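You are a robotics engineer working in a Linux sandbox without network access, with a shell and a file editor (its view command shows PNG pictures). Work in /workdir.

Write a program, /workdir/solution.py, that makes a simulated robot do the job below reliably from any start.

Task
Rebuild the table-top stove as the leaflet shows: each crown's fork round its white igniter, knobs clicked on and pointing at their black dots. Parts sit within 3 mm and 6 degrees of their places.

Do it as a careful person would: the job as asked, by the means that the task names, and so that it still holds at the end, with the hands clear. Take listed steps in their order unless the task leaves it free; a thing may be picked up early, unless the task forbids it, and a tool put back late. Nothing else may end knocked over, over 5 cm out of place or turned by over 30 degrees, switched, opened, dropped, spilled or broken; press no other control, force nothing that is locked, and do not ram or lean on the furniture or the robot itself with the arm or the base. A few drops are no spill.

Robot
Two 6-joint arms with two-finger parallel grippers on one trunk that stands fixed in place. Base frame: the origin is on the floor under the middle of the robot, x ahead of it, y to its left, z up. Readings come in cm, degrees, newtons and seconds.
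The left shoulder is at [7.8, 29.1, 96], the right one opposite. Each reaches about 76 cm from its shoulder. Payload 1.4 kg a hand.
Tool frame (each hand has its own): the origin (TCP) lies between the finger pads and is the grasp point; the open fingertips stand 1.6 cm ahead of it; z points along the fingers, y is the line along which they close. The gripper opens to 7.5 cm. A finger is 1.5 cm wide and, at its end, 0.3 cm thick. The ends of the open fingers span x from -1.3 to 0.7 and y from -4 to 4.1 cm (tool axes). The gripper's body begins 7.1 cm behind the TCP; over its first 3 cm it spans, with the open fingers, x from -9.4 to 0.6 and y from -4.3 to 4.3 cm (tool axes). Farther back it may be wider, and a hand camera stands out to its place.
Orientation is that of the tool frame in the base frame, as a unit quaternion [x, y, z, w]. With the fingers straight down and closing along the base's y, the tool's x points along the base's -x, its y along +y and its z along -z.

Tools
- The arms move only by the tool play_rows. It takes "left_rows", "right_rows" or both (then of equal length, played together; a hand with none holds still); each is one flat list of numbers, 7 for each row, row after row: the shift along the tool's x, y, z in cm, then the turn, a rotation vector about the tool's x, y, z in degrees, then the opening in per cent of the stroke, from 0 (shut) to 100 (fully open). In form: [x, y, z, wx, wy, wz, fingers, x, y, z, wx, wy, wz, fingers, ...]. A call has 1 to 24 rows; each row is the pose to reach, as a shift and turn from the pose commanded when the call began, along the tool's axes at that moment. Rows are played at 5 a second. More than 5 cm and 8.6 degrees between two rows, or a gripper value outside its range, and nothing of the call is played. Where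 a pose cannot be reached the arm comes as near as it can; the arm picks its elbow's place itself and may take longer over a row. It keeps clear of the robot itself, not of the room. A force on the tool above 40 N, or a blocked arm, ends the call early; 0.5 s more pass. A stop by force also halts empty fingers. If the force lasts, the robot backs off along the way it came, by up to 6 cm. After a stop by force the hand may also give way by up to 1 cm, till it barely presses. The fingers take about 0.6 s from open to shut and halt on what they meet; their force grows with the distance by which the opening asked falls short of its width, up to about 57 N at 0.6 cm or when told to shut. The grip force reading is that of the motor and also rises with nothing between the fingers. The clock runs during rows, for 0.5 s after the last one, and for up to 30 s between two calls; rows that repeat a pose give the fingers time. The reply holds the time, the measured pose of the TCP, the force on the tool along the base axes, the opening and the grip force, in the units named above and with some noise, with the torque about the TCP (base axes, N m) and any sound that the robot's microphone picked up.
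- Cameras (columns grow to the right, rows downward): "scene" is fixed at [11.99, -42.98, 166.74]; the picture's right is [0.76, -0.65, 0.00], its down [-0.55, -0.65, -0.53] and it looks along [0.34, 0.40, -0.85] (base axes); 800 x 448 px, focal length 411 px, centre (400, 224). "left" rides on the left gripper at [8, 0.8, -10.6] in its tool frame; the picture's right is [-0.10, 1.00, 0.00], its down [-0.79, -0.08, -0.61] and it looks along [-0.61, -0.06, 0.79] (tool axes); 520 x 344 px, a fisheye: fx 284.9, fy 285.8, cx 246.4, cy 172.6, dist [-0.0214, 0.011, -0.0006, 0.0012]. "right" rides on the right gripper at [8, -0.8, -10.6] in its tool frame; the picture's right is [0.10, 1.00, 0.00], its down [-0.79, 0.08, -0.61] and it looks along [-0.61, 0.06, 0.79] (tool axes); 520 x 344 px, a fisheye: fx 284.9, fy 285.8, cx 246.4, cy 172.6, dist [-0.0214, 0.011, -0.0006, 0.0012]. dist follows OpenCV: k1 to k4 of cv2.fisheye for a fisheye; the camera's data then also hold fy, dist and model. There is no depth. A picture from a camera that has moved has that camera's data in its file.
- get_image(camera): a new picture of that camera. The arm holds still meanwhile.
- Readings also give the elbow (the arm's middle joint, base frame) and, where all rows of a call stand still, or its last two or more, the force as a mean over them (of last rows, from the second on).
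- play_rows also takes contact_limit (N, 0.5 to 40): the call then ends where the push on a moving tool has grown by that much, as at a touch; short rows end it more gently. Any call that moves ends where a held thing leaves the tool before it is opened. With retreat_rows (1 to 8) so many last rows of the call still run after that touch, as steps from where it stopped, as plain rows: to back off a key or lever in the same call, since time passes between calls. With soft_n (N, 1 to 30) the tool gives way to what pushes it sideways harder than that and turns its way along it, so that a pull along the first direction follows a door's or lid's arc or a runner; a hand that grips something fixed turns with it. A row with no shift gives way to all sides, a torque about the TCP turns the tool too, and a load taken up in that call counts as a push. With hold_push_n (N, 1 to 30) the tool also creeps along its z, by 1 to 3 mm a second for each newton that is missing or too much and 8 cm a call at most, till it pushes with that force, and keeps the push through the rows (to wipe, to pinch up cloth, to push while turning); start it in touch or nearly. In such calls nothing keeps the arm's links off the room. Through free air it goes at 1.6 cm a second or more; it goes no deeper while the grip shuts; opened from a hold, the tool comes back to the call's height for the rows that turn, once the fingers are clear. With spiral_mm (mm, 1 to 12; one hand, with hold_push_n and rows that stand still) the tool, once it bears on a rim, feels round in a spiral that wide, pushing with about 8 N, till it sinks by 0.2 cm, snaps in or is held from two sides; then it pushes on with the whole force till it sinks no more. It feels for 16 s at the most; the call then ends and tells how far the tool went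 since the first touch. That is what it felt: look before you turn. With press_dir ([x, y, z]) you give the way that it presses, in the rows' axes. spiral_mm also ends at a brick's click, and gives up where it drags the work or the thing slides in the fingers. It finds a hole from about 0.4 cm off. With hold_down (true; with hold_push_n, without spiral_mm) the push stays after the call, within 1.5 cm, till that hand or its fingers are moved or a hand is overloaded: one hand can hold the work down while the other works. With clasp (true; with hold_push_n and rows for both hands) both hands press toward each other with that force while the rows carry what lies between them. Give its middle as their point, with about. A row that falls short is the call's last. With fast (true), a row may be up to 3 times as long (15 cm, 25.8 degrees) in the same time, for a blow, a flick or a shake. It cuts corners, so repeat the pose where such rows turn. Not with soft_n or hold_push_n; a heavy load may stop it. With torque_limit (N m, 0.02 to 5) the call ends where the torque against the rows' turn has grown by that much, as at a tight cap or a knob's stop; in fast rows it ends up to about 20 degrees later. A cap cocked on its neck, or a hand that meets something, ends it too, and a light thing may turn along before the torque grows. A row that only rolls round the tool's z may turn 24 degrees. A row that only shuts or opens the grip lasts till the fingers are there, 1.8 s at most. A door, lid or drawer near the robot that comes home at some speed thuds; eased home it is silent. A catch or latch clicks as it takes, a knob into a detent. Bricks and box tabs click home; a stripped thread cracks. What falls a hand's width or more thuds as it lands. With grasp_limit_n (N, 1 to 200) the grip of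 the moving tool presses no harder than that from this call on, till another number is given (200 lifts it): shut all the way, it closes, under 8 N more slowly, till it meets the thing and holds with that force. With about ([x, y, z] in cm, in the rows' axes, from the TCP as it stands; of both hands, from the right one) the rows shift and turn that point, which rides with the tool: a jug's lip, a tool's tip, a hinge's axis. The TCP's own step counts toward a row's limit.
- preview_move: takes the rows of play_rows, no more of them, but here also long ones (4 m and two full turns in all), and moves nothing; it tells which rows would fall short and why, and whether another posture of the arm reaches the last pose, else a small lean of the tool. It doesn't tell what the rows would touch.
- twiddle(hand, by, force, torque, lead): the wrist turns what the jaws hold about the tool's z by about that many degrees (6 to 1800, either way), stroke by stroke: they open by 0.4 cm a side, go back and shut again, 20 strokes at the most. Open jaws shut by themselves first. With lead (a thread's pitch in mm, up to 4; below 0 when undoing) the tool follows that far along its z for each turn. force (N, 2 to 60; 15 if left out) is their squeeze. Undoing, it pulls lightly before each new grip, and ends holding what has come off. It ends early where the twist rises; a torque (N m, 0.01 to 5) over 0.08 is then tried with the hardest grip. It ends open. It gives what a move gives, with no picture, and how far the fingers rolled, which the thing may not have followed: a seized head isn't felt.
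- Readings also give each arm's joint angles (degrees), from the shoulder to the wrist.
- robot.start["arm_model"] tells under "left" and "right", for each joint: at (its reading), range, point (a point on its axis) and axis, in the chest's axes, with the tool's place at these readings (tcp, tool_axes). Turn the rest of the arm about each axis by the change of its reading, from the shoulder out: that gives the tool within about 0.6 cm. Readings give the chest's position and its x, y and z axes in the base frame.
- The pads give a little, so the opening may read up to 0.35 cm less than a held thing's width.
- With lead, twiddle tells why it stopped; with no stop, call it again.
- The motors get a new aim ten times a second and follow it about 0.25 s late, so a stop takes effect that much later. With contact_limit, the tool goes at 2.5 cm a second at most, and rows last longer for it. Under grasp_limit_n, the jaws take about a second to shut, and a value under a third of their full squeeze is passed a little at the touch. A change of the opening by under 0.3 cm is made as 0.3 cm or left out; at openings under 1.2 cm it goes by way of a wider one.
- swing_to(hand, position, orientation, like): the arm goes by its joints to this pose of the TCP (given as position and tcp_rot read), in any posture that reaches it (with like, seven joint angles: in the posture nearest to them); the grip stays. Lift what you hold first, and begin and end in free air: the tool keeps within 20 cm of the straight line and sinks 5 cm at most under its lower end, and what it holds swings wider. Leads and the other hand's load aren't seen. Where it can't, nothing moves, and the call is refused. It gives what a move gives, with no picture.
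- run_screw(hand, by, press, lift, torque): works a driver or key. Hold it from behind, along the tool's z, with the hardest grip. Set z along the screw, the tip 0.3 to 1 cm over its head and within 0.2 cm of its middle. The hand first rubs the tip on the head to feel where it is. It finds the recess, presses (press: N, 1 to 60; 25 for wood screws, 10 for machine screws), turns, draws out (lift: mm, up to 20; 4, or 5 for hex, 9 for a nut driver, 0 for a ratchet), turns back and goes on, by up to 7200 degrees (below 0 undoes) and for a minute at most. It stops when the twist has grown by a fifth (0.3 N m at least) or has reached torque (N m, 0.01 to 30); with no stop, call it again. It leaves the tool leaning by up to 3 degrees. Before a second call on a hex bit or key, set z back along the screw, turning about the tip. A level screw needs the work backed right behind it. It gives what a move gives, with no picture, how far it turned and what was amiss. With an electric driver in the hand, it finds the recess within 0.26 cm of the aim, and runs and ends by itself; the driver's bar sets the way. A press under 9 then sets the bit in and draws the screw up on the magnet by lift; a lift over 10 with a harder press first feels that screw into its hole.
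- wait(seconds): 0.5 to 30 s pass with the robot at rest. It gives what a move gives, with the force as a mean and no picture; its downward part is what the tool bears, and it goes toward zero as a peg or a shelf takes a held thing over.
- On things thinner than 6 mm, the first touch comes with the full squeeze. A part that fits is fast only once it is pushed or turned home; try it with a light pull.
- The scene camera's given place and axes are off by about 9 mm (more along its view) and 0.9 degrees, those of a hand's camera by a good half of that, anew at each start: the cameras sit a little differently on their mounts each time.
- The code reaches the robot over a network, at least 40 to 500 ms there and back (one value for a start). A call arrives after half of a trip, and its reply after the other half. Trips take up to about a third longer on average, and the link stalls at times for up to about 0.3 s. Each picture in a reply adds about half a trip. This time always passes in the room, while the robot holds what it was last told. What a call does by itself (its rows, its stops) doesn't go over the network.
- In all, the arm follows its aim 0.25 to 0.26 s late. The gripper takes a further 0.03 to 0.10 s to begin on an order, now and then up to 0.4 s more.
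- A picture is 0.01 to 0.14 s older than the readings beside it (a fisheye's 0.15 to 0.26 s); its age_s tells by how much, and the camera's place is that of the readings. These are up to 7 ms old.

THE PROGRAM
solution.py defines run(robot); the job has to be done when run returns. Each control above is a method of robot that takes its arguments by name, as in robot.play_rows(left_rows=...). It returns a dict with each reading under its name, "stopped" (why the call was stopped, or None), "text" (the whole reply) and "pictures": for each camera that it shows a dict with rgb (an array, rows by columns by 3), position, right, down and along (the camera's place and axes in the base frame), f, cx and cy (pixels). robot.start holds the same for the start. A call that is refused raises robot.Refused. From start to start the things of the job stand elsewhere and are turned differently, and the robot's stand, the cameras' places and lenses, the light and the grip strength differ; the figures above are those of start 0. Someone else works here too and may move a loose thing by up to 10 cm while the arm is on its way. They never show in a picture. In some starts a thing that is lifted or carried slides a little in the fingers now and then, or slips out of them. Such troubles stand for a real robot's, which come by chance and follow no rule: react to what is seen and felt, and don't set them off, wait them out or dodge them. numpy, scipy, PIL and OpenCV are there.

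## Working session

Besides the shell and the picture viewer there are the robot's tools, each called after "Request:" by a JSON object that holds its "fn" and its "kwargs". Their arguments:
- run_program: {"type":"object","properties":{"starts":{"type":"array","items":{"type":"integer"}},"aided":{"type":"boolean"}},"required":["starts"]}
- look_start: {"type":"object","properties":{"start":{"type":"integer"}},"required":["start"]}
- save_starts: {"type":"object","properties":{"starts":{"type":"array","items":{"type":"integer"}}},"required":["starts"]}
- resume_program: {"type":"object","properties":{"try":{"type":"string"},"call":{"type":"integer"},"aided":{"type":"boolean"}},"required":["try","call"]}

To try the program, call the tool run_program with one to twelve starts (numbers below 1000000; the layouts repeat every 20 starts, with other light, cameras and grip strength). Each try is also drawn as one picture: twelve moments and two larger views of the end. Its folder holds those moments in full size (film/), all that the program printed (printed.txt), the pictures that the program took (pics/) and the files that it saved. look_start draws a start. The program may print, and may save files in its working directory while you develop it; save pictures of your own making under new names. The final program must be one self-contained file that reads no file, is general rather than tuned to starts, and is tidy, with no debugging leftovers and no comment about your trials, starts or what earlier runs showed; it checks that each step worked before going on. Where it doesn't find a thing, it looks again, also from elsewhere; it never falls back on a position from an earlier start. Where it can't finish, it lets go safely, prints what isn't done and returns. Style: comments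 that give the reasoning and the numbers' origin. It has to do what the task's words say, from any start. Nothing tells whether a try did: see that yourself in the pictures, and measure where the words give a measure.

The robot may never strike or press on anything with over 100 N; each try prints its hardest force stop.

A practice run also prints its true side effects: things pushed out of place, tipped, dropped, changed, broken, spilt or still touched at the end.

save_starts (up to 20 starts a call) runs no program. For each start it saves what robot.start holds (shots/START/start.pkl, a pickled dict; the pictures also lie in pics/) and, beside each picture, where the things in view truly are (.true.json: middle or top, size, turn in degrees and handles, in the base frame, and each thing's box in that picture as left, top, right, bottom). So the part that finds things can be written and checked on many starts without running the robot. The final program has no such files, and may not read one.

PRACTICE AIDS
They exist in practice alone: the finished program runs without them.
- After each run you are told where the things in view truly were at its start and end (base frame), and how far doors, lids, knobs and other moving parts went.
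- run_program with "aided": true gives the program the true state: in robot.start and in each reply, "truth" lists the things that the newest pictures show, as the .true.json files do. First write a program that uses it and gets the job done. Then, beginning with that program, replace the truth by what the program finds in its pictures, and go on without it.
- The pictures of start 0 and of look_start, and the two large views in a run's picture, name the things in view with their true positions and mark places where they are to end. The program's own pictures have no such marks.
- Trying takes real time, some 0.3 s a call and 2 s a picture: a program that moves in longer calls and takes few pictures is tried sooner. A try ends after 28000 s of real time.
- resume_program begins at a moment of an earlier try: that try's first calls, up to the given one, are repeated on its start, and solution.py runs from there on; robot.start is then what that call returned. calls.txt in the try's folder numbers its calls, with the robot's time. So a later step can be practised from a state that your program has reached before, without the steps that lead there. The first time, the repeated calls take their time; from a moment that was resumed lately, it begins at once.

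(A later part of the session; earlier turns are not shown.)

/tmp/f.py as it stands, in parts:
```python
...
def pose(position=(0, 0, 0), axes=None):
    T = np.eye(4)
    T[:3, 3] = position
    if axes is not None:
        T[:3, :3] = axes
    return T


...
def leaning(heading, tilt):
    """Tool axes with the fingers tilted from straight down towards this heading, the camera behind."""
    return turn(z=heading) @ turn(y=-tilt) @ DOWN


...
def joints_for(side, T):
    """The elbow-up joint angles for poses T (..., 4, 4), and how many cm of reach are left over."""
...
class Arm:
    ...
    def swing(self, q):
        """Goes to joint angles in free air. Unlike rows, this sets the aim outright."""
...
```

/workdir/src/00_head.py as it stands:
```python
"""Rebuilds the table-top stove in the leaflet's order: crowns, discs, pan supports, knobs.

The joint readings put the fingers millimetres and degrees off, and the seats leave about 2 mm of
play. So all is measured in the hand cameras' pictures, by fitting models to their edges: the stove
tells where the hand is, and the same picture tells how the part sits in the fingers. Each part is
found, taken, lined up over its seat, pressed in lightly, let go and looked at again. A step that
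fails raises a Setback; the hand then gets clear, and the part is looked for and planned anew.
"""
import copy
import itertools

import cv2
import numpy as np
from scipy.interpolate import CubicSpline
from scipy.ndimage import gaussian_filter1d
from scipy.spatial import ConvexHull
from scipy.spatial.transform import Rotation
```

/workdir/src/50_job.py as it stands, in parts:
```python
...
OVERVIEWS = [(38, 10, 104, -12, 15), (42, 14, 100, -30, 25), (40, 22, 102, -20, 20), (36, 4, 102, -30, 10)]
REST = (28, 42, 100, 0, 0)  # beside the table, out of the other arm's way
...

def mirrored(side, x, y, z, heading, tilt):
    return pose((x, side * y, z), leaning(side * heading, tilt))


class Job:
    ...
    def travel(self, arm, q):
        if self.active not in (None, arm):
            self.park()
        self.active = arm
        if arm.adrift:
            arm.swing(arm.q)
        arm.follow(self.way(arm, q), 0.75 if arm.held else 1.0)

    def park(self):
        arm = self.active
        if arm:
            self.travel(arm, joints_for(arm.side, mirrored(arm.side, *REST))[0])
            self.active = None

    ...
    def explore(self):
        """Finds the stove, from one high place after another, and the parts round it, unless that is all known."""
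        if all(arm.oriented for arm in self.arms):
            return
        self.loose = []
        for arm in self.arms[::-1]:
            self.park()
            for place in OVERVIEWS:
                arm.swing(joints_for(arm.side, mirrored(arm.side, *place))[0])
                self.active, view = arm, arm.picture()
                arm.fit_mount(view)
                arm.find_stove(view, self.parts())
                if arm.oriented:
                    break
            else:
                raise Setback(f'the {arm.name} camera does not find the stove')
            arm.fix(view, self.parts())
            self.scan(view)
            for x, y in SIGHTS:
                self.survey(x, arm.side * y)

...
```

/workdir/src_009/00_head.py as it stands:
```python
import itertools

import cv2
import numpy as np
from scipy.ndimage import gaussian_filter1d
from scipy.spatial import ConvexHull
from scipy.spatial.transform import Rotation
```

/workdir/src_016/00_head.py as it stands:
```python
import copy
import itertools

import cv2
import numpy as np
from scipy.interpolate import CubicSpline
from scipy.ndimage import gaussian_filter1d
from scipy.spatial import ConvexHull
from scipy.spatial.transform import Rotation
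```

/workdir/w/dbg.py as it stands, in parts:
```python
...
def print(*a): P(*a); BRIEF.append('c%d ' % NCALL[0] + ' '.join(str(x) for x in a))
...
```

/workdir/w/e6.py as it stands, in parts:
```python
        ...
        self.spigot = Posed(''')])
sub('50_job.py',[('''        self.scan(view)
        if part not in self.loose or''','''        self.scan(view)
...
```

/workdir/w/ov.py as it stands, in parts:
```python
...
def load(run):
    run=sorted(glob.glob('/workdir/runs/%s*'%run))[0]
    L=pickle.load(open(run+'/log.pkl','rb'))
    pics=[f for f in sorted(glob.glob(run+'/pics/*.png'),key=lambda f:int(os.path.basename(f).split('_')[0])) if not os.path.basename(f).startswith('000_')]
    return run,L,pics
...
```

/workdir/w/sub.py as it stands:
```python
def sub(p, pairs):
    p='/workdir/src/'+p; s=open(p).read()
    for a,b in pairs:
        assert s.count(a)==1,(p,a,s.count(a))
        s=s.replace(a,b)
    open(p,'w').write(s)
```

Request:
{"fn": "run_program", "kwargs": {"starts": [110,111,112,113,114,115,116,117,118,119], "aided": false}}

```text
start 110: the program ran to its end; ended at 907 s after 514 calls; force stops 0; side effects: none; picture: runs/043_start110/film.png
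truly, at the start (base frame, cm): table-top stove middle [61.2, -11.4, 77.4], turned -93.0 degrees; large burner crown middle [41.7, -1.5, 74.8], turned 147.0 degrees; large burner disc middle [47.7, -48.4, 74.6], turned 77.0 degrees; pan support middle [72.2, 21.6, 76.1], turned -88.0 degrees; small burner crown middle [43.5, -22.4, 74.8], turned -17.0 degrees; small burner disc middle [39.9, -44.4, 74.6], turned -98.0 degrees; pan support middle [66.0, -44.7, 76.1], turned -39.0 degrees; medium burner crown middle [42.2, -11.1, 74.8], turned 109.0 degrees; medium burner disc middle [51.0, -39.5, 74.6], turned -38.0 degrees; pan support middle [53.1, 23.0, 76.1], turned 6.0 degrees; red stove knob middle [44.8, 11.8, 75.2], turned -166.0 degrees; red stove knob middle [37.3, -28.9, 75.2], turned 169.0 degrees; red stove knob middle [44.4, -31.7, 75.2], turned -132.0 degrees
truly, at the end (base frame, cm): table-top stove middle [61.2, -11.4, 77.4], turned -93.0 degrees; large burner crown middle [64.2, 2.5, 80.2], turned -93.0 degrees; large burner disc middle [64.8, 2.6, 81.0], turned 152.0 degrees; pan support middle [64.1, -11.4, 80.9], turned -93.0 degrees; small burner crown middle [63.6, -11.5, 80.2], turned -93.0 degrees; small burner disc middle [64.3, -11.5, 81.0], turned -23.0 degrees; pan support middle [63.5, -25.4, 80.9], turned -3.0 degrees; medium burner crown middle [62.9, -25.5, 80.2], turned -92.0 degrees; medium burner disc middle [63.5, -25.5, 81.0], turned -37.0 degrees; pan support middle [64.7, 2.5, 80.9], turned -2.0 degrees; red stove knob middle [54.2, 3.0, 80.2], turned -93.0 degrees; red stove knob middle [52.9, -25.0, 80.2], turned -92.0 degrees; red stove knob middle [53.6, -11.0, 80.2], turned -93.0 degrees

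start 111: the program ran to its end; ended at 998 s after 537 calls; force stops 0; side effects: none; picture: runs/043_start111/film.png
truly, at the start (base frame, cm): table-top stove middle [56.4, -6.1, 77.4], turned -91.0 degrees; large burner crown middle [38.0, 3.0, 74.8], turned -163.0 degrees; large burner disc middle [51.0, -34.8, 74.6], turned -125.0 degrees; pan support middle [65.8, 27.7, 76.1], turned 138.0 degrees; small burner crown middle [40.3, -13.7, 74.8], turned -159.0 degrees; small burner disc middle [40.5, -41.7, 74.6], turned -46.0 degrees; pan support middle [64.6, -37.0, 76.1], turned 88.0 degrees; medium burner crown middle [37.7, -6.2, 74.8], turned 91.0 degrees; medium burner disc middle [47.6, -44.9, 74.6], turned 96.0 degrees; pan support middle [41.1, 26.0, 76.1], turned -39.0 degrees; red stove knob middle [38.1, 11.7, 75.2], turned -75.0 degrees; red stove knob middle [34.5, -21.6, 75.2], turned 106.0 degrees; red stove knob middle [38.2, -31.9, 75.2], turned -20.0 degrees
truly, at the end (base frame, cm): table-top stove middle [56.4, -6.1, 77.4], turned -91.0 degrees; large burner crown middle [59.0, 7.9, 80.2], turned -91.0 degrees; large burner disc middle [59.6, 7.9, 81.0], turned -110.0 degrees; pan support middle [59.5, 7.9, 80.9], turned 90.0 degrees; small burner crown middle [58.8, -6.2, 80.2], turned -90.0 degrees; small burner disc middle [59.4, -6.2, 81.0], turned 29.0 degrees; pan support middle [59.2, -20.1, 80.9], turned 180.0 degrees; medium burner crown middle [58.7, -20.2, 80.2], turned -91.0 degrees; medium burner disc middle [59.3, -20.2, 81.0], turned 141.0 degrees; pan support middle [59.3, -6.2, 80.9], turned -90.0 degrees; red stove knob middle [48.9, 7.9, 80.2], turned -91.0 degrees; red stove knob middle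 [48.8, -6.1, 80.2], turned -90.0 degrees; red stove knob middle [48.7, -20.1, 80.2], turned -90.0 degrees

start 112: the program ran to its end; ended at 950 s after 692 calls; force stops 0; side effects: none; picture: runs/043_start112/film.png
truly, at the start (base frame, cm): table-top stove middle [65.0, 4.0, 77.4], turned -90.0 degrees; large burner crown middle [46.5, 15.0, 74.8], turned -25.0 degrees; large burner disc middle [47.6, -25.4, 74.6], turned -8.0 degrees; pan support middle [70.6, 36.0, 76.1], turned 142.0 degrees; small burner crown middle [49.0, -2.6, 74.8], turned -41.0 degrees; small burner disc middle [42.5, -33.7, 74.6], turned 23.0 degrees; pan support middle [70.4, -28.0, 76.1], turned -44.0 degrees; medium burner crown middle [48.6, 5.6, 74.8], turned 97.0 degrees; medium burner disc middle [50.8, -37.7, 74.6], turned 79.0 degrees; pan support middle [51.7, 36.6, 76.1], turned 126.0 degrees; red stove knob middle [48.8, 23.6, 75.2], turned 43.0 degrees; red stove knob middle [49.6, -10.6, 75.2], turned -121.0 degrees; red stove knob middle [45.8, -17.8, 75.2], turned -43.0 degrees
truly, at the end (base frame, cm): table-top stove middle [65.0, 4.0, 77.4], turned -90.0 degrees; large burner crown middle [67.3, 18.0, 80.2], turned -91.0 degrees; large burner disc middle [67.9, 18.0, 81.0], turned 38.0 degrees; pan support middle [67.9, 18.1, 80.9], turned 90.0 degrees; small burner crown middle [67.3, 4.0, 80.2], turned -90.0 degrees; small burner disc middle [67.9, 4.0, 81.0], turned 24.0 degrees; pan support middle [67.9, -10.1, 80.9], turned -1.0 degrees; medium burner crown middle [67.4, -10.0, 80.2], turned -89.0 degrees; medium burner disc middle [68.1, -9.9, 81.0], turned 110.0 degrees; pan support middle [67.9, 4.0, 80.9], turned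 90.0 degrees; red stove knob middle [57.4, 18.0, 80.2], turned -89.0 degrees; red stove knob middle [57.4, 4.0, 80.2], turned -90.0 degrees; red stove knob middle [57.4, -10.0, 80.2], turned -89.0 degrees
Setback: the small crown sits askew.
Setback: the large crown sits askew.

start 113: the program ran to its end; ended at 408 s after 476 calls; force stops 0; side effects: none; picture: runs/043_start113/film.png
truly, at the start (base frame, cm): table-top stove middle [56.1, 9.5, 77.4], turned -89.0 degrees; large burner crown middle [37.6, 17.5, 74.8], turned 95.0 degrees; large burner disc middle [59.6, -21.2, 74.6], turned -91.0 degrees; pan support middle [65.8, 44.5, 76.1], turned 178.0 degrees; small burner crown middle [36.7, 1.0, 74.8], turned -30.0 degrees; small burner disc middle [41.2, -26.8, 74.6], turned 142.0 degrees; pan support middle [77.7, -27.8, 76.1], turned 152.0 degrees; medium burner crown middle [38.9, 9.1, 74.8], turned -147.0 degrees; medium burner disc middle [36.0, -19.7, 74.6], turned -95.0 degrees; pan support middle [43.1, 42.4, 76.1], turned -118.0 degrees; red stove knob middle [38.6, 29.3, 75.2], turned -83.0 degrees; red stove knob middle [36.7, -6.1, 75.2], turned -110.0 degrees; red stove knob middle [48.0, -19.9, 75.2], turned -63.0 degrees
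truly, at the end (base frame, cm): table-top stove middle [56.1, 9.5, 77.4], turned -89.0 degrees; large burner crown middle [37.6, 17.5, 74.8], turned 95.0 degrees; large burner disc middle [59.6, -21.2, 74.6], turned -91.0 degrees; pan support middle [65.8, 44.5, 76.1], turned 178.0 degrees; small burner crown middle [36.7, 1.0, 74.8], turned -30.0 degrees; small burner disc middle [41.2, -26.8, 74.6], turned 142.0 degrees; pan support middle [77.7, -27.8, 76.1], turned 152.0 degrees; medium burner crown middle [38.9, 9.1, 74.8], turned -147.0 degrees; medium burner disc middle [36.0, -19.7, 74.6], turned -95.0 degrees; pan support middle [43.1, 42.4, 76.1], turned -118.0 degrees; red stove knob middle [38.6, 29.3, 75.2], turned -83.0 degrees; red stove knob middle [36.7, -6.1, 75.2], turned -110.0 degrees; red stove knob middle [48.0, -19.9, 75.2], turned -63.0 degrees; leaflet middle [79.4, 9.0, 87.3], turned -90.0 degrees
of reach.
Setback: the right arm did not get there: out of reach.
Setback: a swing was refused: it found no way there; nothing moved.
Setback: the right arm did not get there: out of reach.
Setback: the right arm did not get there: out of reach.
Setback: the right arm did not get there: out of reach.
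Setback: a swing was refused: it found no way there; nothing moved.
Setback: the right arm did not get there: out of reach.
Setback: the right arm did not get there: out of reach.
Setback: the right arm did not get there: out of reach.
Setback: a swing was refused: it found no way there; nothing moved.
Setback: the right arm did not get there: out of reach.
Setback: the right arm did not get there: out of reach.
Setback: the right arm did not get there: out of reach.
Setback: a swing was refused: it found no way there; nothing moved.
Setback: the right arm did not get there: out of reach.
Setback: the right arm did not get there: out of reach.
Setback: the right arm did not get there: out of reach.
Setback: a swing was refused: it found no way there; nothing moved.
Setback: the right arm did not get there: out of reach.
Setback: the right arm did not get there: out of reach.
Setback: the right arm did not get there: out of reach.
Setback: a swing was refused: it found no way there; nothing moved.
Setback: the right arm did not get there: out of reach.
Setback: the right arm did not get there: out of reach.
Setback: the right arm did not get there: out of reach.
Setback: a swing was refused: it found no way there; nothing moved.
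Setback: the right arm did not get there: out of reach.
Setback: the right arm did not get there: out of reach.
Setback: the right arm did not get there: out of reach.
Setback: a swing was refused: it found no way there; nothing moved.
Setback: the right arm did not get there: out of reach.
Setback: the right arm did not get there: out of reach.
Setback: the right arm did not get there: out of reach.
Not done: the large crown of the large burner.
Not done: the medium crown of the medium burner.
Not done: the small crown of the small burner.
Not done: the large disc of the large burner.
Not done: the medium disc of the medium burner.
Not done: the small disc of the small burner.
Not done: the pan support of the large burner.
Not done: the pan support of the medium burner.
Not done: the pan support of the small burner.
Not done: the knob of the large burner.
Not done: the knob of the medium burner.
Not done: the knob of the small burner.

start 114: the program ran to its end; ended at 756 s after 541 calls; force stops 0; side effects: none; picture: runs/043_start114/film.png
truly, at the start (base frame, cm): table-top stove middle [59.4, 4.8, 77.4], turned -91.0 degrees; large burner crown middle [42.1, 13.7, 74.8], turned 114.0 degrees; large burner disc middle [57.3, -33.0, 74.6], turned -126.0 degrees; pan support middle [72.6, 36.7, 76.1], turned -23.0 degrees; small burner crown middle [43.0, -3.2, 74.8], turned -32.0 degrees; small burner disc middle [47.0, -27.4, 74.6], turned 114.0 degrees; pan support middle [72.6, -29.8, 76.1], turned 101.0 degrees; medium burner crown middle [40.5, 4.9, 74.8], turned 99.0 degrees; medium burner disc middle [39.1, -28.0, 74.6], turned -119.0 degrees; pan support middle [51.3, 35.7, 76.1], turned -170.0 degrees; red stove knob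 middle [43.2, 24.4, 75.2], turned -75.0 degrees; red stove knob middle [42.0, -11.0, 75.2], turned -113.0 degrees; red stove knob middle [41.4, -19.3, 75.2], turned -33.0 degrees
truly, at the end (base frame, cm): table-top stove middle [59.4, 4.8, 77.4], turned -91.0 degrees; large burner crown middle [62.0, 18.8, 80.2], turned -91.0 degrees; large burner disc middle [62.6, 18.9, 81.0], turned -66.0 degrees; pan support middle [62.3, 4.7, 80.9], turned -91.0 degrees; small burner crown middle [61.8, 4.8, 80.2], turned -91.0 degrees; small burner disc middle [62.4, 4.9, 81.0], turned 129.0 degrees; pan support middle [62.1, -9.3, 80.9], turned 179.0 degrees; medium burner crown middle [61.6, -9.2, 80.2], turned -90.0 degrees; medium burner disc middle [62.2, -9.2, 81.0], turned -89.0 degrees; pan support middle [62.6, 18.8, 80.9], turned 89.0 degrees; red stove knob middle [52.0, 19.0, 80.2], turned -91.0 degrees; red stove knob middle [51.8, 5.0, 80.2], turned -91.0 degrees; red stove knob middle [51.6, -9.0, 80.2], turned -91.0 degrees

start 115: the program ran to its end; ended at 987 s after 623 calls; force stops 0; side effects: none; picture: runs/043_start115/film.png
truly, at the start (base frame, cm): table-top stove middle [60.0, -6.0, 77.4], turned -90.0 degrees; large burner crown middle [43.8, 5.2, 74.8], turned 167.0 degrees; large burner disc middle [51.9, -32.5, 74.6], turned -78.0 degrees; pan support middle [78.0, 25.3, 76.1], turned -79.0 degrees; small burner crown middle [44.5, -14.4, 74.8], turned -70.0 degrees; small burner disc middle [50.0, -43.0, 74.6], turned 108.0 degrees; pan support middle [64.8, -39.6, 76.1], turned -21.0 degrees; medium burner crown middle [40.7, -4.1, 74.8], turned 74.0 degrees; medium burner disc middle [42.5, -35.3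, 74.6], turned 3.0 degrees; pan support middle [46.9, 30.8, 76.1], turned -120.0 degrees; red stove knob middle [41.5, 17.5, 75.2], turned -152.0 degrees; red stove knob middle [42.0, -21.0, 75.2], turned -110.0 degrees; red stove knob middle [43.5, -27.5, 75.2], turned -40.0 degrees
truly, at the end (base frame, cm): table-top stove middle [60.0, -6.0, 77.4], turned -90.0 degrees; large burner crown middle [62.4, 8.1, 80.2], turned -90.0 degrees; large burner disc middle [63.1, 8.1, 81.0], turned 26.0 degrees; pan support middle [62.9, -5.9, 80.9], turned -90.0 degrees; small burner crown middle [62.4, -6.0, 80.2], turned -89.0 degrees; small burner disc middle [62.9, -6.0, 81.0], turned 153.0 degrees; pan support middle [63.0, -20.0, 80.9], turned 0.0 degrees; medium burner crown middle [62.4, -20.0, 80.2], turned -90.0 degrees; medium burner disc middle [63.1, -20.1, 81.0], turned 33.0 degrees; pan support middle [63.0, 8.0, 80.9], turned -180.0 degrees; red stove knob middle [52.4, 8.0, 80.2], turned -90.0 degrees; red stove knob middle [52.4, -20.0, 80.2], turned -90.0 degrees; red stove knob middle [52.4, -6.0, 80.2], turned -90.0 degrees
Setback: the right arm did not get there: stopped in row 5 (right hand): the held thing left the tool; the commanded pose is now the measured one.
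Setback: the knob does not lie as it was seen before.

start 116: the program ran to its end; ended at 732 s after 517 calls; force stops 0; side effects: none; picture: runs/043_start116/film.png
truly, at the start (base frame, cm): table-top stove middle [56.5, -8.5, 77.4], turned -91.0 degrees; large burner crown middle [35.7, 2.3, 74.8], turned -163.0 degrees; large burner disc middle [35.2, -40.6, 74.6], turned -116.0 degrees; pan support middle [62.2, 25.4, 76.1], turned -86.0 degrees; small burner crown middle [35.7, -15.8, 74.8], turned -46.0 degrees; small burner disc middle [46.2, -43.2, 74.6], turned 44.0 degrees; pan support middle [67.2, -40.9, 76.1], turned 43.0 degrees; medium burner crown middle [34.7, -5.7, 74.8], turned 92.0 degrees; medium burner disc middle [47.0, -35.8, 74.6], turned 177.0 degrees; pan support middle [43.4, 27.1, 76.1], turned -128.0 degrees; red stove knob middle [40.4, 12.5, 75.2], turned 150.0 degrees; red stove knob middle [41.1, -28.6, 75.2], turned -69.0 degrees; red stove knob middle [31.9, -31.1, 75.2], turned 148.0 degrees
truly, at the end (base frame, cm): table-top stove middle [56.5, -8.5, 77.4], turned -91.0 degrees; large burner crown middle [59.2, 5.5, 80.2], turned -92.0 degrees; large burner disc middle [59.8, 5.5, 81.0], turned -27.0 degrees; pan support middle [59.5, -8.6, 80.9], turned -91.0 degrees; small burner crown middle [58.9, -8.5, 80.2], turned -91.0 degrees; small burner disc middle [59.5, -8.5, 81.0], turned 104.0 degrees; pan support middle [59.0, -22.5, 80.9], turned 88.0 degrees; medium burner crown middle [58.5, -22.6, 80.2], turned -92.0 degrees; medium burner disc middle [59.1, -22.6, 81.0], turned 177.0 degrees; pan support middle [59.7, 5.5, 80.9], turned 179.0 degrees; red stove knob middle [49.2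, 5.7, 80.2], turned -91.0 degrees; red stove knob middle [48.6, -22.3, 80.2], turned -91.0 degrees; red stove knob middle [48.9, -8.3, 80.2], turned -91.0 degrees

start 117: the program ran to its end; ended at 793 s after 543 calls; force stops 0; side effects: none; picture: runs/043_start117/film.png
truly, at the start (base frame, cm): table-top stove middle [55.4, 8.1, 77.4], turned -87.0 degrees; large burner crown middle [37.3, 18.2, 74.8], turned -157.0 degrees; large burner disc middle [63.5, -22.4, 74.6], turned 149.0 degrees; pan support middle [62.7, 41.5, 76.1], turned -71.0 degrees; small burner crown middle [38.3, 1.9, 74.8], turned 2.0 degrees; small burner disc middle [33.2, -24.9, 74.6], turned -137.0 degrees; pan support middle [78.9, -24.3, 76.1], turned 130.0 degrees; medium burner crown middle [38.2, 9.0, 74.8], turned 84.0 degrees; medium burner disc middle [48.7, -22.4, 74.6], turned 73.0 degrees; pan support middle [41.3, 40.1, 76.1], turned -59.0 degrees; red stove knob middle [34.3, 27.0, 75.2], turned 71.0 degrees; red stove knob middle [36.0, -5.6, 75.2], turned -112.0 degrees; red stove knob middle [36.0, -12.8, 75.2], turned -52.0 degrees
truly, at the end (base frame, cm): table-top stove middle [55.4, 8.1, 77.4], turned -87.0 degrees; large burner crown middle [57.0, 22.2, 80.2], turned -87.0 degrees; large burner disc middle [57.7, 22.3, 81.0], turned -165.0 degrees; pan support middle [59.0, -5.7, 80.9], turned -87.0 degrees; small burner crown middle [57.9, 8.2, 80.2], turned -88.0 degrees; small burner disc middle [58.5, 8.2, 81.0], turned -108.0 degrees; pan support middle [58.4, 8.2, 80.9], turned -177.0 degrees; medium burner crown middle [58.6, -5.7, 80.2], turned -87.0 degrees; medium burner disc middle [59.2, -5.6, 81.0], turned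 72.0 degrees; pan support middle [57.6, 22.3, 80.9], turned -87.0 degrees; red stove knob middle [47.8, 7.7, 80.2], turned -88.0 degrees; red stove knob middle [47.1, 21.7, 80.2], turned -88.0 degrees; red stove knob middle [48.6, -6.3, 80.2], turned -86.0 degrees
Setback: the left arm did not get there: stopped in row 5 (left hand): the held thing left the tool; the commanded pose is now the measured one.

start 118: the program ran to its end; ended at 846 s after 520 calls; force stops 0; side effects: none; picture: runs/043_start118/film.png
truly, at the start (base frame, cm): table-top stove middle [59.9, -12.2, 77.4], turned -92.0 degrees; large burner crown middle [41.8, -1.5, 74.8], turned -163.0 degrees; large burner disc middle [45.7, -38.7, 74.6], turned -1.0 degrees; pan support middle [65.1, 22.0, 76.1], turned -29.0 degrees; small burner crown middle [42.9, -19.0, 74.8], turned -26.0 degrees; small burner disc middle [43.1, -46.4, 74.6], turned 64.0 degrees; pan support middle [74.3, -46.1, 76.1], turned 71.0 degrees; medium burner crown middle [43.0, -11.6, 74.8], turned 95.0 degrees; medium burner disc middle [52.9, -47.5, 74.6], turned -169.0 degrees; pan support middle [48.2, 23.2, 76.1], turned 169.0 degrees; red stove knob middle [41.7, 10.2, 75.2], turned 64.0 degrees; red stove knob middle [40.5, -27.4, 75.2], turned -105.0 degrees; red stove knob middle [38.4, -34.6, 75.2], turned 3.0 degrees
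truly, at the end (base frame, cm): table-top stove middle [59.9, -12.2, 77.4], turned -92.0 degrees; large burner crown middle [63.0, 1.7, 80.2], turned -92.0 degrees; large burner disc middle [63.6, 1.7, 81.0], turned 14.0 degrees; pan support middle [63.5, 1.7, 80.9], turned -93.0 degrees; small burner crown middle [62.4, -12.4, 80.2], turned -92.0 degrees; small burner disc middle [63.0, -12.3, 81.0], turned 140.0 degrees; pan support middle [62.9, -12.4, 80.9], turned 88.0 degrees; medium burner crown middle [61.7, -26.4, 80.2], turned -92.0 degrees; medium burner disc middle [62.3, -26.4, 81.0], turned -139.0 degrees; pan support middle [62.3, -26.4, 80.9], turned 178.0 degrees; red stove knob middle [52.4, -11.9, 80.2], turned -93.0 degrees; red stove knob middle [52.9, 2.1, 80.2], turned -90.0 degrees; red stove knob middle [51.8, -25.9, 80.2], turned -93.0 degrees
Setback: the medium crown does not lie as it was seen before.

start 119: the program ran to its end; ended at 908 s after 557 calls; force stops 0; side effects: none; picture: runs/043_start119/film.png
truly, at the start (base frame, cm): table-top stove middle [60.0, 2.8, 77.4], turned -92.0 degrees; large burner crown middle [42.6, 13.6, 74.8], turned -160.0 degrees; large burner disc middle [47.2, -24.0, 74.6], turned -91.0 degrees; pan support middle [73.9, 35.1, 76.1], turned -143.0 degrees; small burner crown middle [40.6, -3.8, 74.8], turned -128.0 degrees; small burner disc middle [58.4, -25.8, 74.6], turned 122.0 degrees; pan support middle [73.5, -30.2, 76.1], turned -41.0 degrees; medium burner crown middle [40.2, 4.8, 74.8], turned 80.0 degrees; medium burner disc middle [43.4, -33.6, 74.6], turned -92.0 degrees; pan support middle [53.5, 35.6, 76.1], turned -85.0 degrees; red stove knob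 middle [44.3, 22.5, 75.2], turned -12.0 degrees; red stove knob middle [40.9, -12.3, 75.2], turned -139.0 degrees; red stove knob middle [39.5, -25.6, 75.2], turned -93.0 degrees
truly, at the end (base frame, cm): table-top stove middle [60.0, 2.8, 77.4], turned -92.0 degrees; large burner crown middle [62.8, 16.7, 80.2], turned -92.0 degrees; large burner disc middle [63.5, 16.7, 81.0], turned -64.0 degrees; pan support middle [62.9, 2.7, 80.9], turned 178.0 degrees; small burner crown middle [62.3, 2.6, 80.2], turned -93.0 degrees; small burner disc middle [62.9, 2.6, 81.0], turned 121.0 degrees; pan support middle [62.5, -11.3, 80.9], turned -2.0 degrees; medium burner crown middle [61.9, -11.3, 80.2], turned -90.0 degrees; medium burner disc middle [62.5, -11.4, 81.0], turned -47.0 degrees; pan support middle [63.3, 16.7, 80.9], turned 178.0 degrees; red stove knob middle [52.8, 17.0, 80.2], turned -91.0 degrees; red stove knob middle [52.4, 3.0, 80.2], turned -93.0 degrees; red stove knob middle [51.9, -11.0, 80.2], turned -91.0 degrees
Setback: the right arm did not get there: stopped in row 4 (right hand): the held thing left the tool; the commanded pose is now the measured one.
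```

```bash
cd /workdir/runs/043_start113; head -8 printed.txt | cut -c1-200; head -20 calls.txt; ls pics | head; cat pics/000_right.json 2>/dev/null | head -c 600
```

```text
Setback: the right arm did not get there: out of reach.
Setback: the right arm did not get there: out of reach.
Setback: the right arm did not get there: out of reach.
Setback: the right arm did not get there: out of reach.
Setback: the right arm did not get there: out of reach.
Setback: the right arm did not get there: out of reach.
Setback: the right arm did not get there: out of reach.
Setback: the right arm did not get there: out of reach.
1 1.1 s swing_to
2 2.4 s wait
3 2.6 s get_image
4 8.9 s play_rows
5 10.1 s play_rows
6 11.2 s play_rows
7 12.4 s play_rows
8 13.3 s swing_to
9 17.9 s play_rows
10 19.5 s swing_to
11 20.7 s wait
12 20.9 s get_image
13 27.1 s play_rows
14 28.2 s play_rows
15 29.4 s play_rows
16 30.5 s play_rows
17 31.5 s swing_to
18 36.1 s play_rows
19 37.7 s swing_to
20 38.9 s wait
000_left.json
000_left.png
000_right.json
000_right.png
000_scene.json
000_scene.png
003_right.json
003_right.png
014_right.json
014_right.png
{"position": [18.31, -8.56, 111.96], "right": [-0.0956, 0.9954, 0.0025], "down": [0.7814, 0.0735, 0.6197], "along": [0.6166, 0.0612, -0.7848], "f": 284.9, "cx": 246.4, "cy": 172.6, "fy": 285.8, "dist": [-0.0214, 0.011, -0.0006, 0.0012], "model": "fisheye", "age_s": 0.236}
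```

View /workdir/runs/043_start113/film.png

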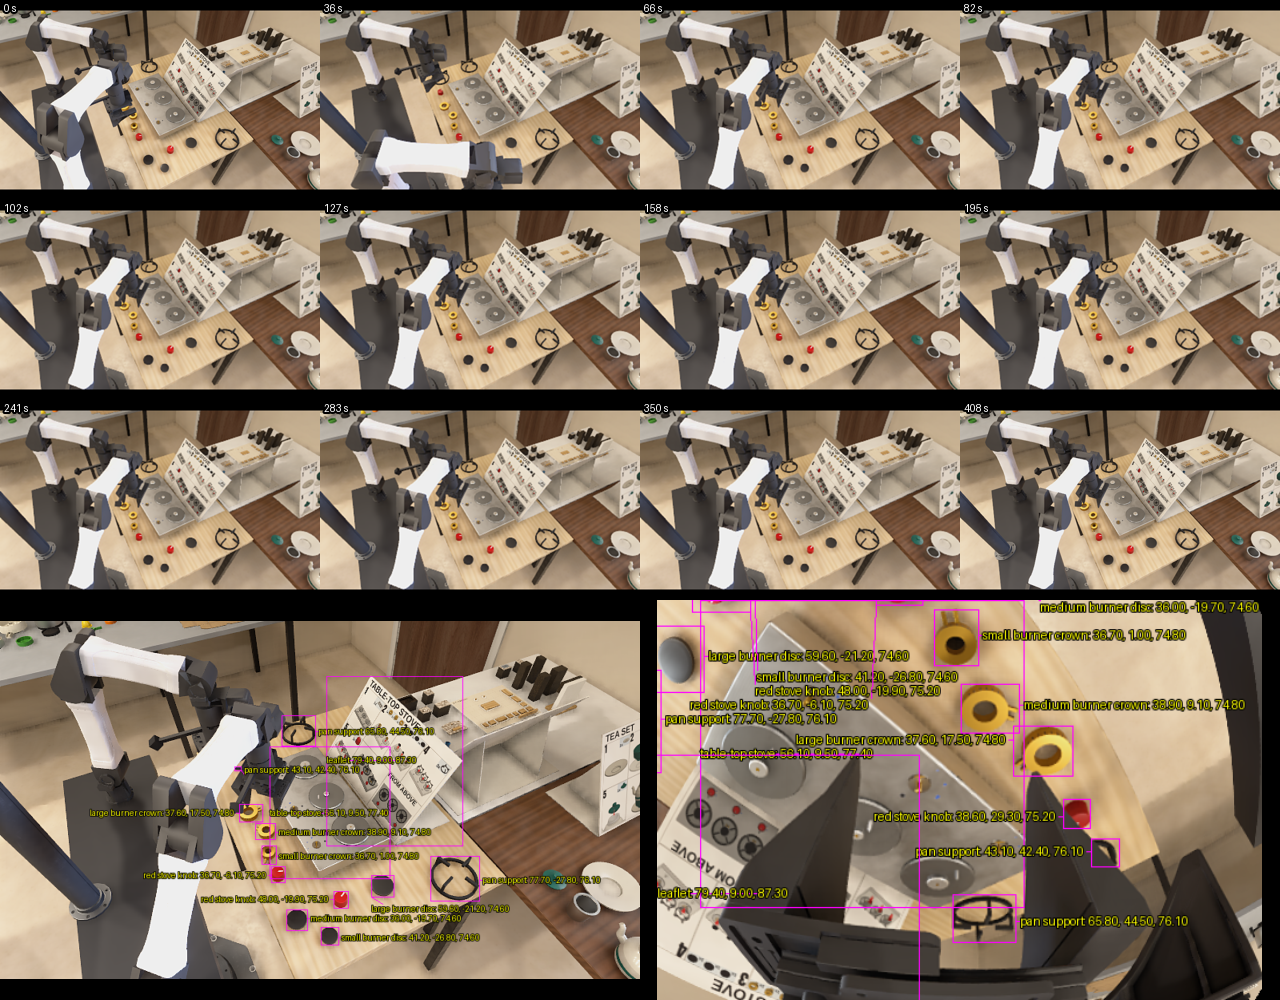

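Request:
{"fn": "save_starts", "kwargs": {"starts": [113]}}

```text
shots/113: start.pkl, pics/000_scene.true.json, pics/000_right.true.json, pics/000_left.true.json
```

```bash
cd /workdir; python - <<'E'
import pickle,glob,numpy as np
rows=[]
for f in glob.glob('shots/*/start.pkl'):
    s=pickle.load(open(f,'rb')); rows.append((int(f.split('/')[1]),*s['left_position'],*s['right_position'],s['left_width'],s['right_width']))
R=np.array(sorted(rows)); np.set_printoptions(precision=1,suppress=True,linewidth=200)
print(len(R)); print(R[:,1:].min(0)); print(R[:,1:].max(0)); print(R[R[:,0]%20==13]); print(R[np.argsort(R[:,2])][:4])
E
grep -n -E "SHORT|STOP|refused" runs/0[23]*_start{13,33,53}/log.txt | cut -c1-170 | head; head -12 runs/038_start53/log.txt | cut -c1-120
```

```text
41
[ 24.9   6.1  97.6  23.3 -49.1  97.5   7.5   7.5]
[ 36.3  44.2 102.7  36.1  -3.5 102.9   7.5   7.5]
[[ 13.   28.9  16.7 100.1  26.6  -6.2  97.8   7.5   7.5]
 [ 33.   32.   23.2 100.2  27.1  -3.8  97.8   7.5   7.5]
 [113.   29.4  15.8  97.9  26.5  -7.6 101.3   7.5   7.5]]
[[ 29.   26.7   6.1  97.9  23.3 -49.1 101.9   7.5   7.5]
 [  9.   26.2   7.5 100.7  31.3 -24.  101.6   7.5   7.5]
 [ 30.   26.3   7.9  97.8  28.8 -16.9 101.6   7.5   7.5]
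 [ 16.   25.7   8.9 100.   33.3 -21.4  97.8   7.5   7.5]]
runs/038_start53/log.txt:261:  STOP row 5 (right hand): held thing left tool; commanded pose is now measured one
explore c0 
  #1 c3 fix 0.64/1008 d0.07
  loose 5 sc(-19,-8) k(-9,-29) lc(-19,8) mc(-17,-1) ld(3,-31)
  survey c3 [-19  -6]
    #2 c6 fix 0.67/720 d0.46
    loose 5 sc(-19,-8) k(-9,-29) lc(-19,8) mc(-17,-1) ld(3,-31)
  survey c6 [-21 -31]
    #3 c9 fix 0.56/356 d0.23
    loose 8 sc(-19,-8) k(-9,-29) lc(-19,8) mc(-17,-1) ld(3,-31) md(-21,-29) sd(-16,-36) k(-20,-15)
  survey c9 [ -8 -35]
    #4 c12 fix 0.68/777 d0.22
    loose 9 sc(-19,-8) k(-9,-29) lc(-19,8) mc(-17,-1) ld(3,-31) md(-21,-29) sd(-16,-36) k(-20,-15) ps(21,-38)
```

```bash
cd /workdir/w; python - <<'E'
from sub import sub
sub('50_job.py',[('''def mirrored(side, x, y, z, heading, tilt):
    return pose((x, side * y, z), leaning(side * heading, tilt))
''','''def posture(arm, x, y, z, heading, tilt):
    """The joint angles for one of the poses above."""
    return joints_for(arm.side, pose((x, arm.side * y, z), leaning(arm.side * heading, tilt)))[0]
'''),
('''        if arm.adrift:
            arm.swing(arm.q)
''','''        if arm.adrift:
            with contextlib.suppress(Setback):  # a swing is refused close to the robot itself; rows can lead away
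                arm.swing(arm.q)
'''),
("self.travel(arm, joints_for(arm.side, mirrored(arm.side, *REST))[0])","self.travel(arm, posture(arm, *REST))"),
('''        for arm in self.arms[::-1]:
            self.park()
            for place in OVERVIEWS:
                arm.swing(joints_for(arm.side, mirrored(arm.side, *place))[0])
''','''        for other, arm in itertools.permutations(self.arms):
            self.park()
            other.swing(posture(other, *REST))  # where it starts, it may be in the way
            for place in OVERVIEWS:
                arm.swing(posture(arm, *place))
''')])
sub('00_head.py',[("import copy\n","import contextlib\nimport copy\n")])
E
cd ..; grep -n mirrored src/*.py; awk 'length>120{print FILENAME": "FNR}' src/*.py; ./mk.sh
```

```text
(no output)
```

Request:
{"fn": "run_program", "kwargs": {"starts": [113], "aided": true}}

```text
start 113: the program ran to its end; ended at 1003 s after 640 calls; force stops 0; side effects: none; picture: runs/045_start113/film.png
truly, at the start (base frame, cm): table-top stove middle [56.1, 9.5, 77.4], turned -89.0 degrees; large burner crown middle [37.6, 17.5, 74.8], turned 95.0 degrees; large burner disc middle [59.6, -21.2, 74.6], turned -91.0 degrees; pan support middle [65.8, 44.5, 76.1], turned 178.0 degrees; small burner crown middle [36.7, 1.0, 74.8], turned -30.0 degrees; small burner disc middle [41.2, -26.8, 74.6], turned 142.0 degrees; pan support middle [77.7, -27.8, 76.1], turned 152.0 degrees; medium burner crown middle [38.9, 9.1, 74.8], turned -147.0 degrees; medium burner disc middle [36.0, -19.7, 74.6], turned -95.0 degrees; pan support middle [43.1, 42.4, 76.1], turned -118.0 degrees; red stove knob middle [38.6, 29.3, 75.2], turned -83.0 degrees; red stove knob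 middle [36.7, -6.1, 75.2], turned -110.0 degrees; red stove knob middle [48.0, -19.9, 75.2], turned -63.0 degrees
truly, at the end (base frame, cm): table-top stove middle [56.1, 9.5, 77.4], turned -89.0 degrees; large burner crown middle [58.1, 23.5, 80.2], turned -89.0 degrees; large burner disc middle [58.8, 23.5, 81.0], turned -42.0 degrees; pan support middle [59.3, -4.4, 80.9], turned -179.0 degrees; small burner crown middle [58.5, 9.5, 80.2], turned -89.0 degrees; small burner disc middle [59.0, 9.5, 81.0], turned 157.0 degrees; pan support middle [59.0, 9.6, 80.9], turned -179.0 degrees; medium burner crown middle [58.8, -4.5, 80.2], turned -88.0 degrees; medium burner disc middle [59.4, -4.4, 81.0], turned 42.0 degrees; pan support middle [58.7, 23.6, 80.9], turned -178.0 degrees; red stove knob middle [48.2, 23.3, 80.2], turned -89.0 degrees; red stove knob middle [48.5, 9.3, 80.2], turned -90.0 degrees; red stove knob middle [48.8, -4.7, 80.2], turned -88.0 degrees
c212 STOP row 7 (left hand): held thing left tool; commanded | c221 large disc does not lie as it was seen before. | c266 STOP row 8 (right hand): held thing left tool; commande | c281 medium disc does not lie as it was seen before. | c425 STOP row 8 (left hand): held thing left tool; commanded
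calls 640 pics 146 robot time 1003.0 real 1373
```

```bash
cd /workdir; cp -r src src_bak_045; cat src/*.py > solution.py; python -m py_compile solution.py && wc solution.py; grep -c -E "truth|pickle|open\(" solution.py
```

```text
 1835 12263 93146 solution.py
0
```

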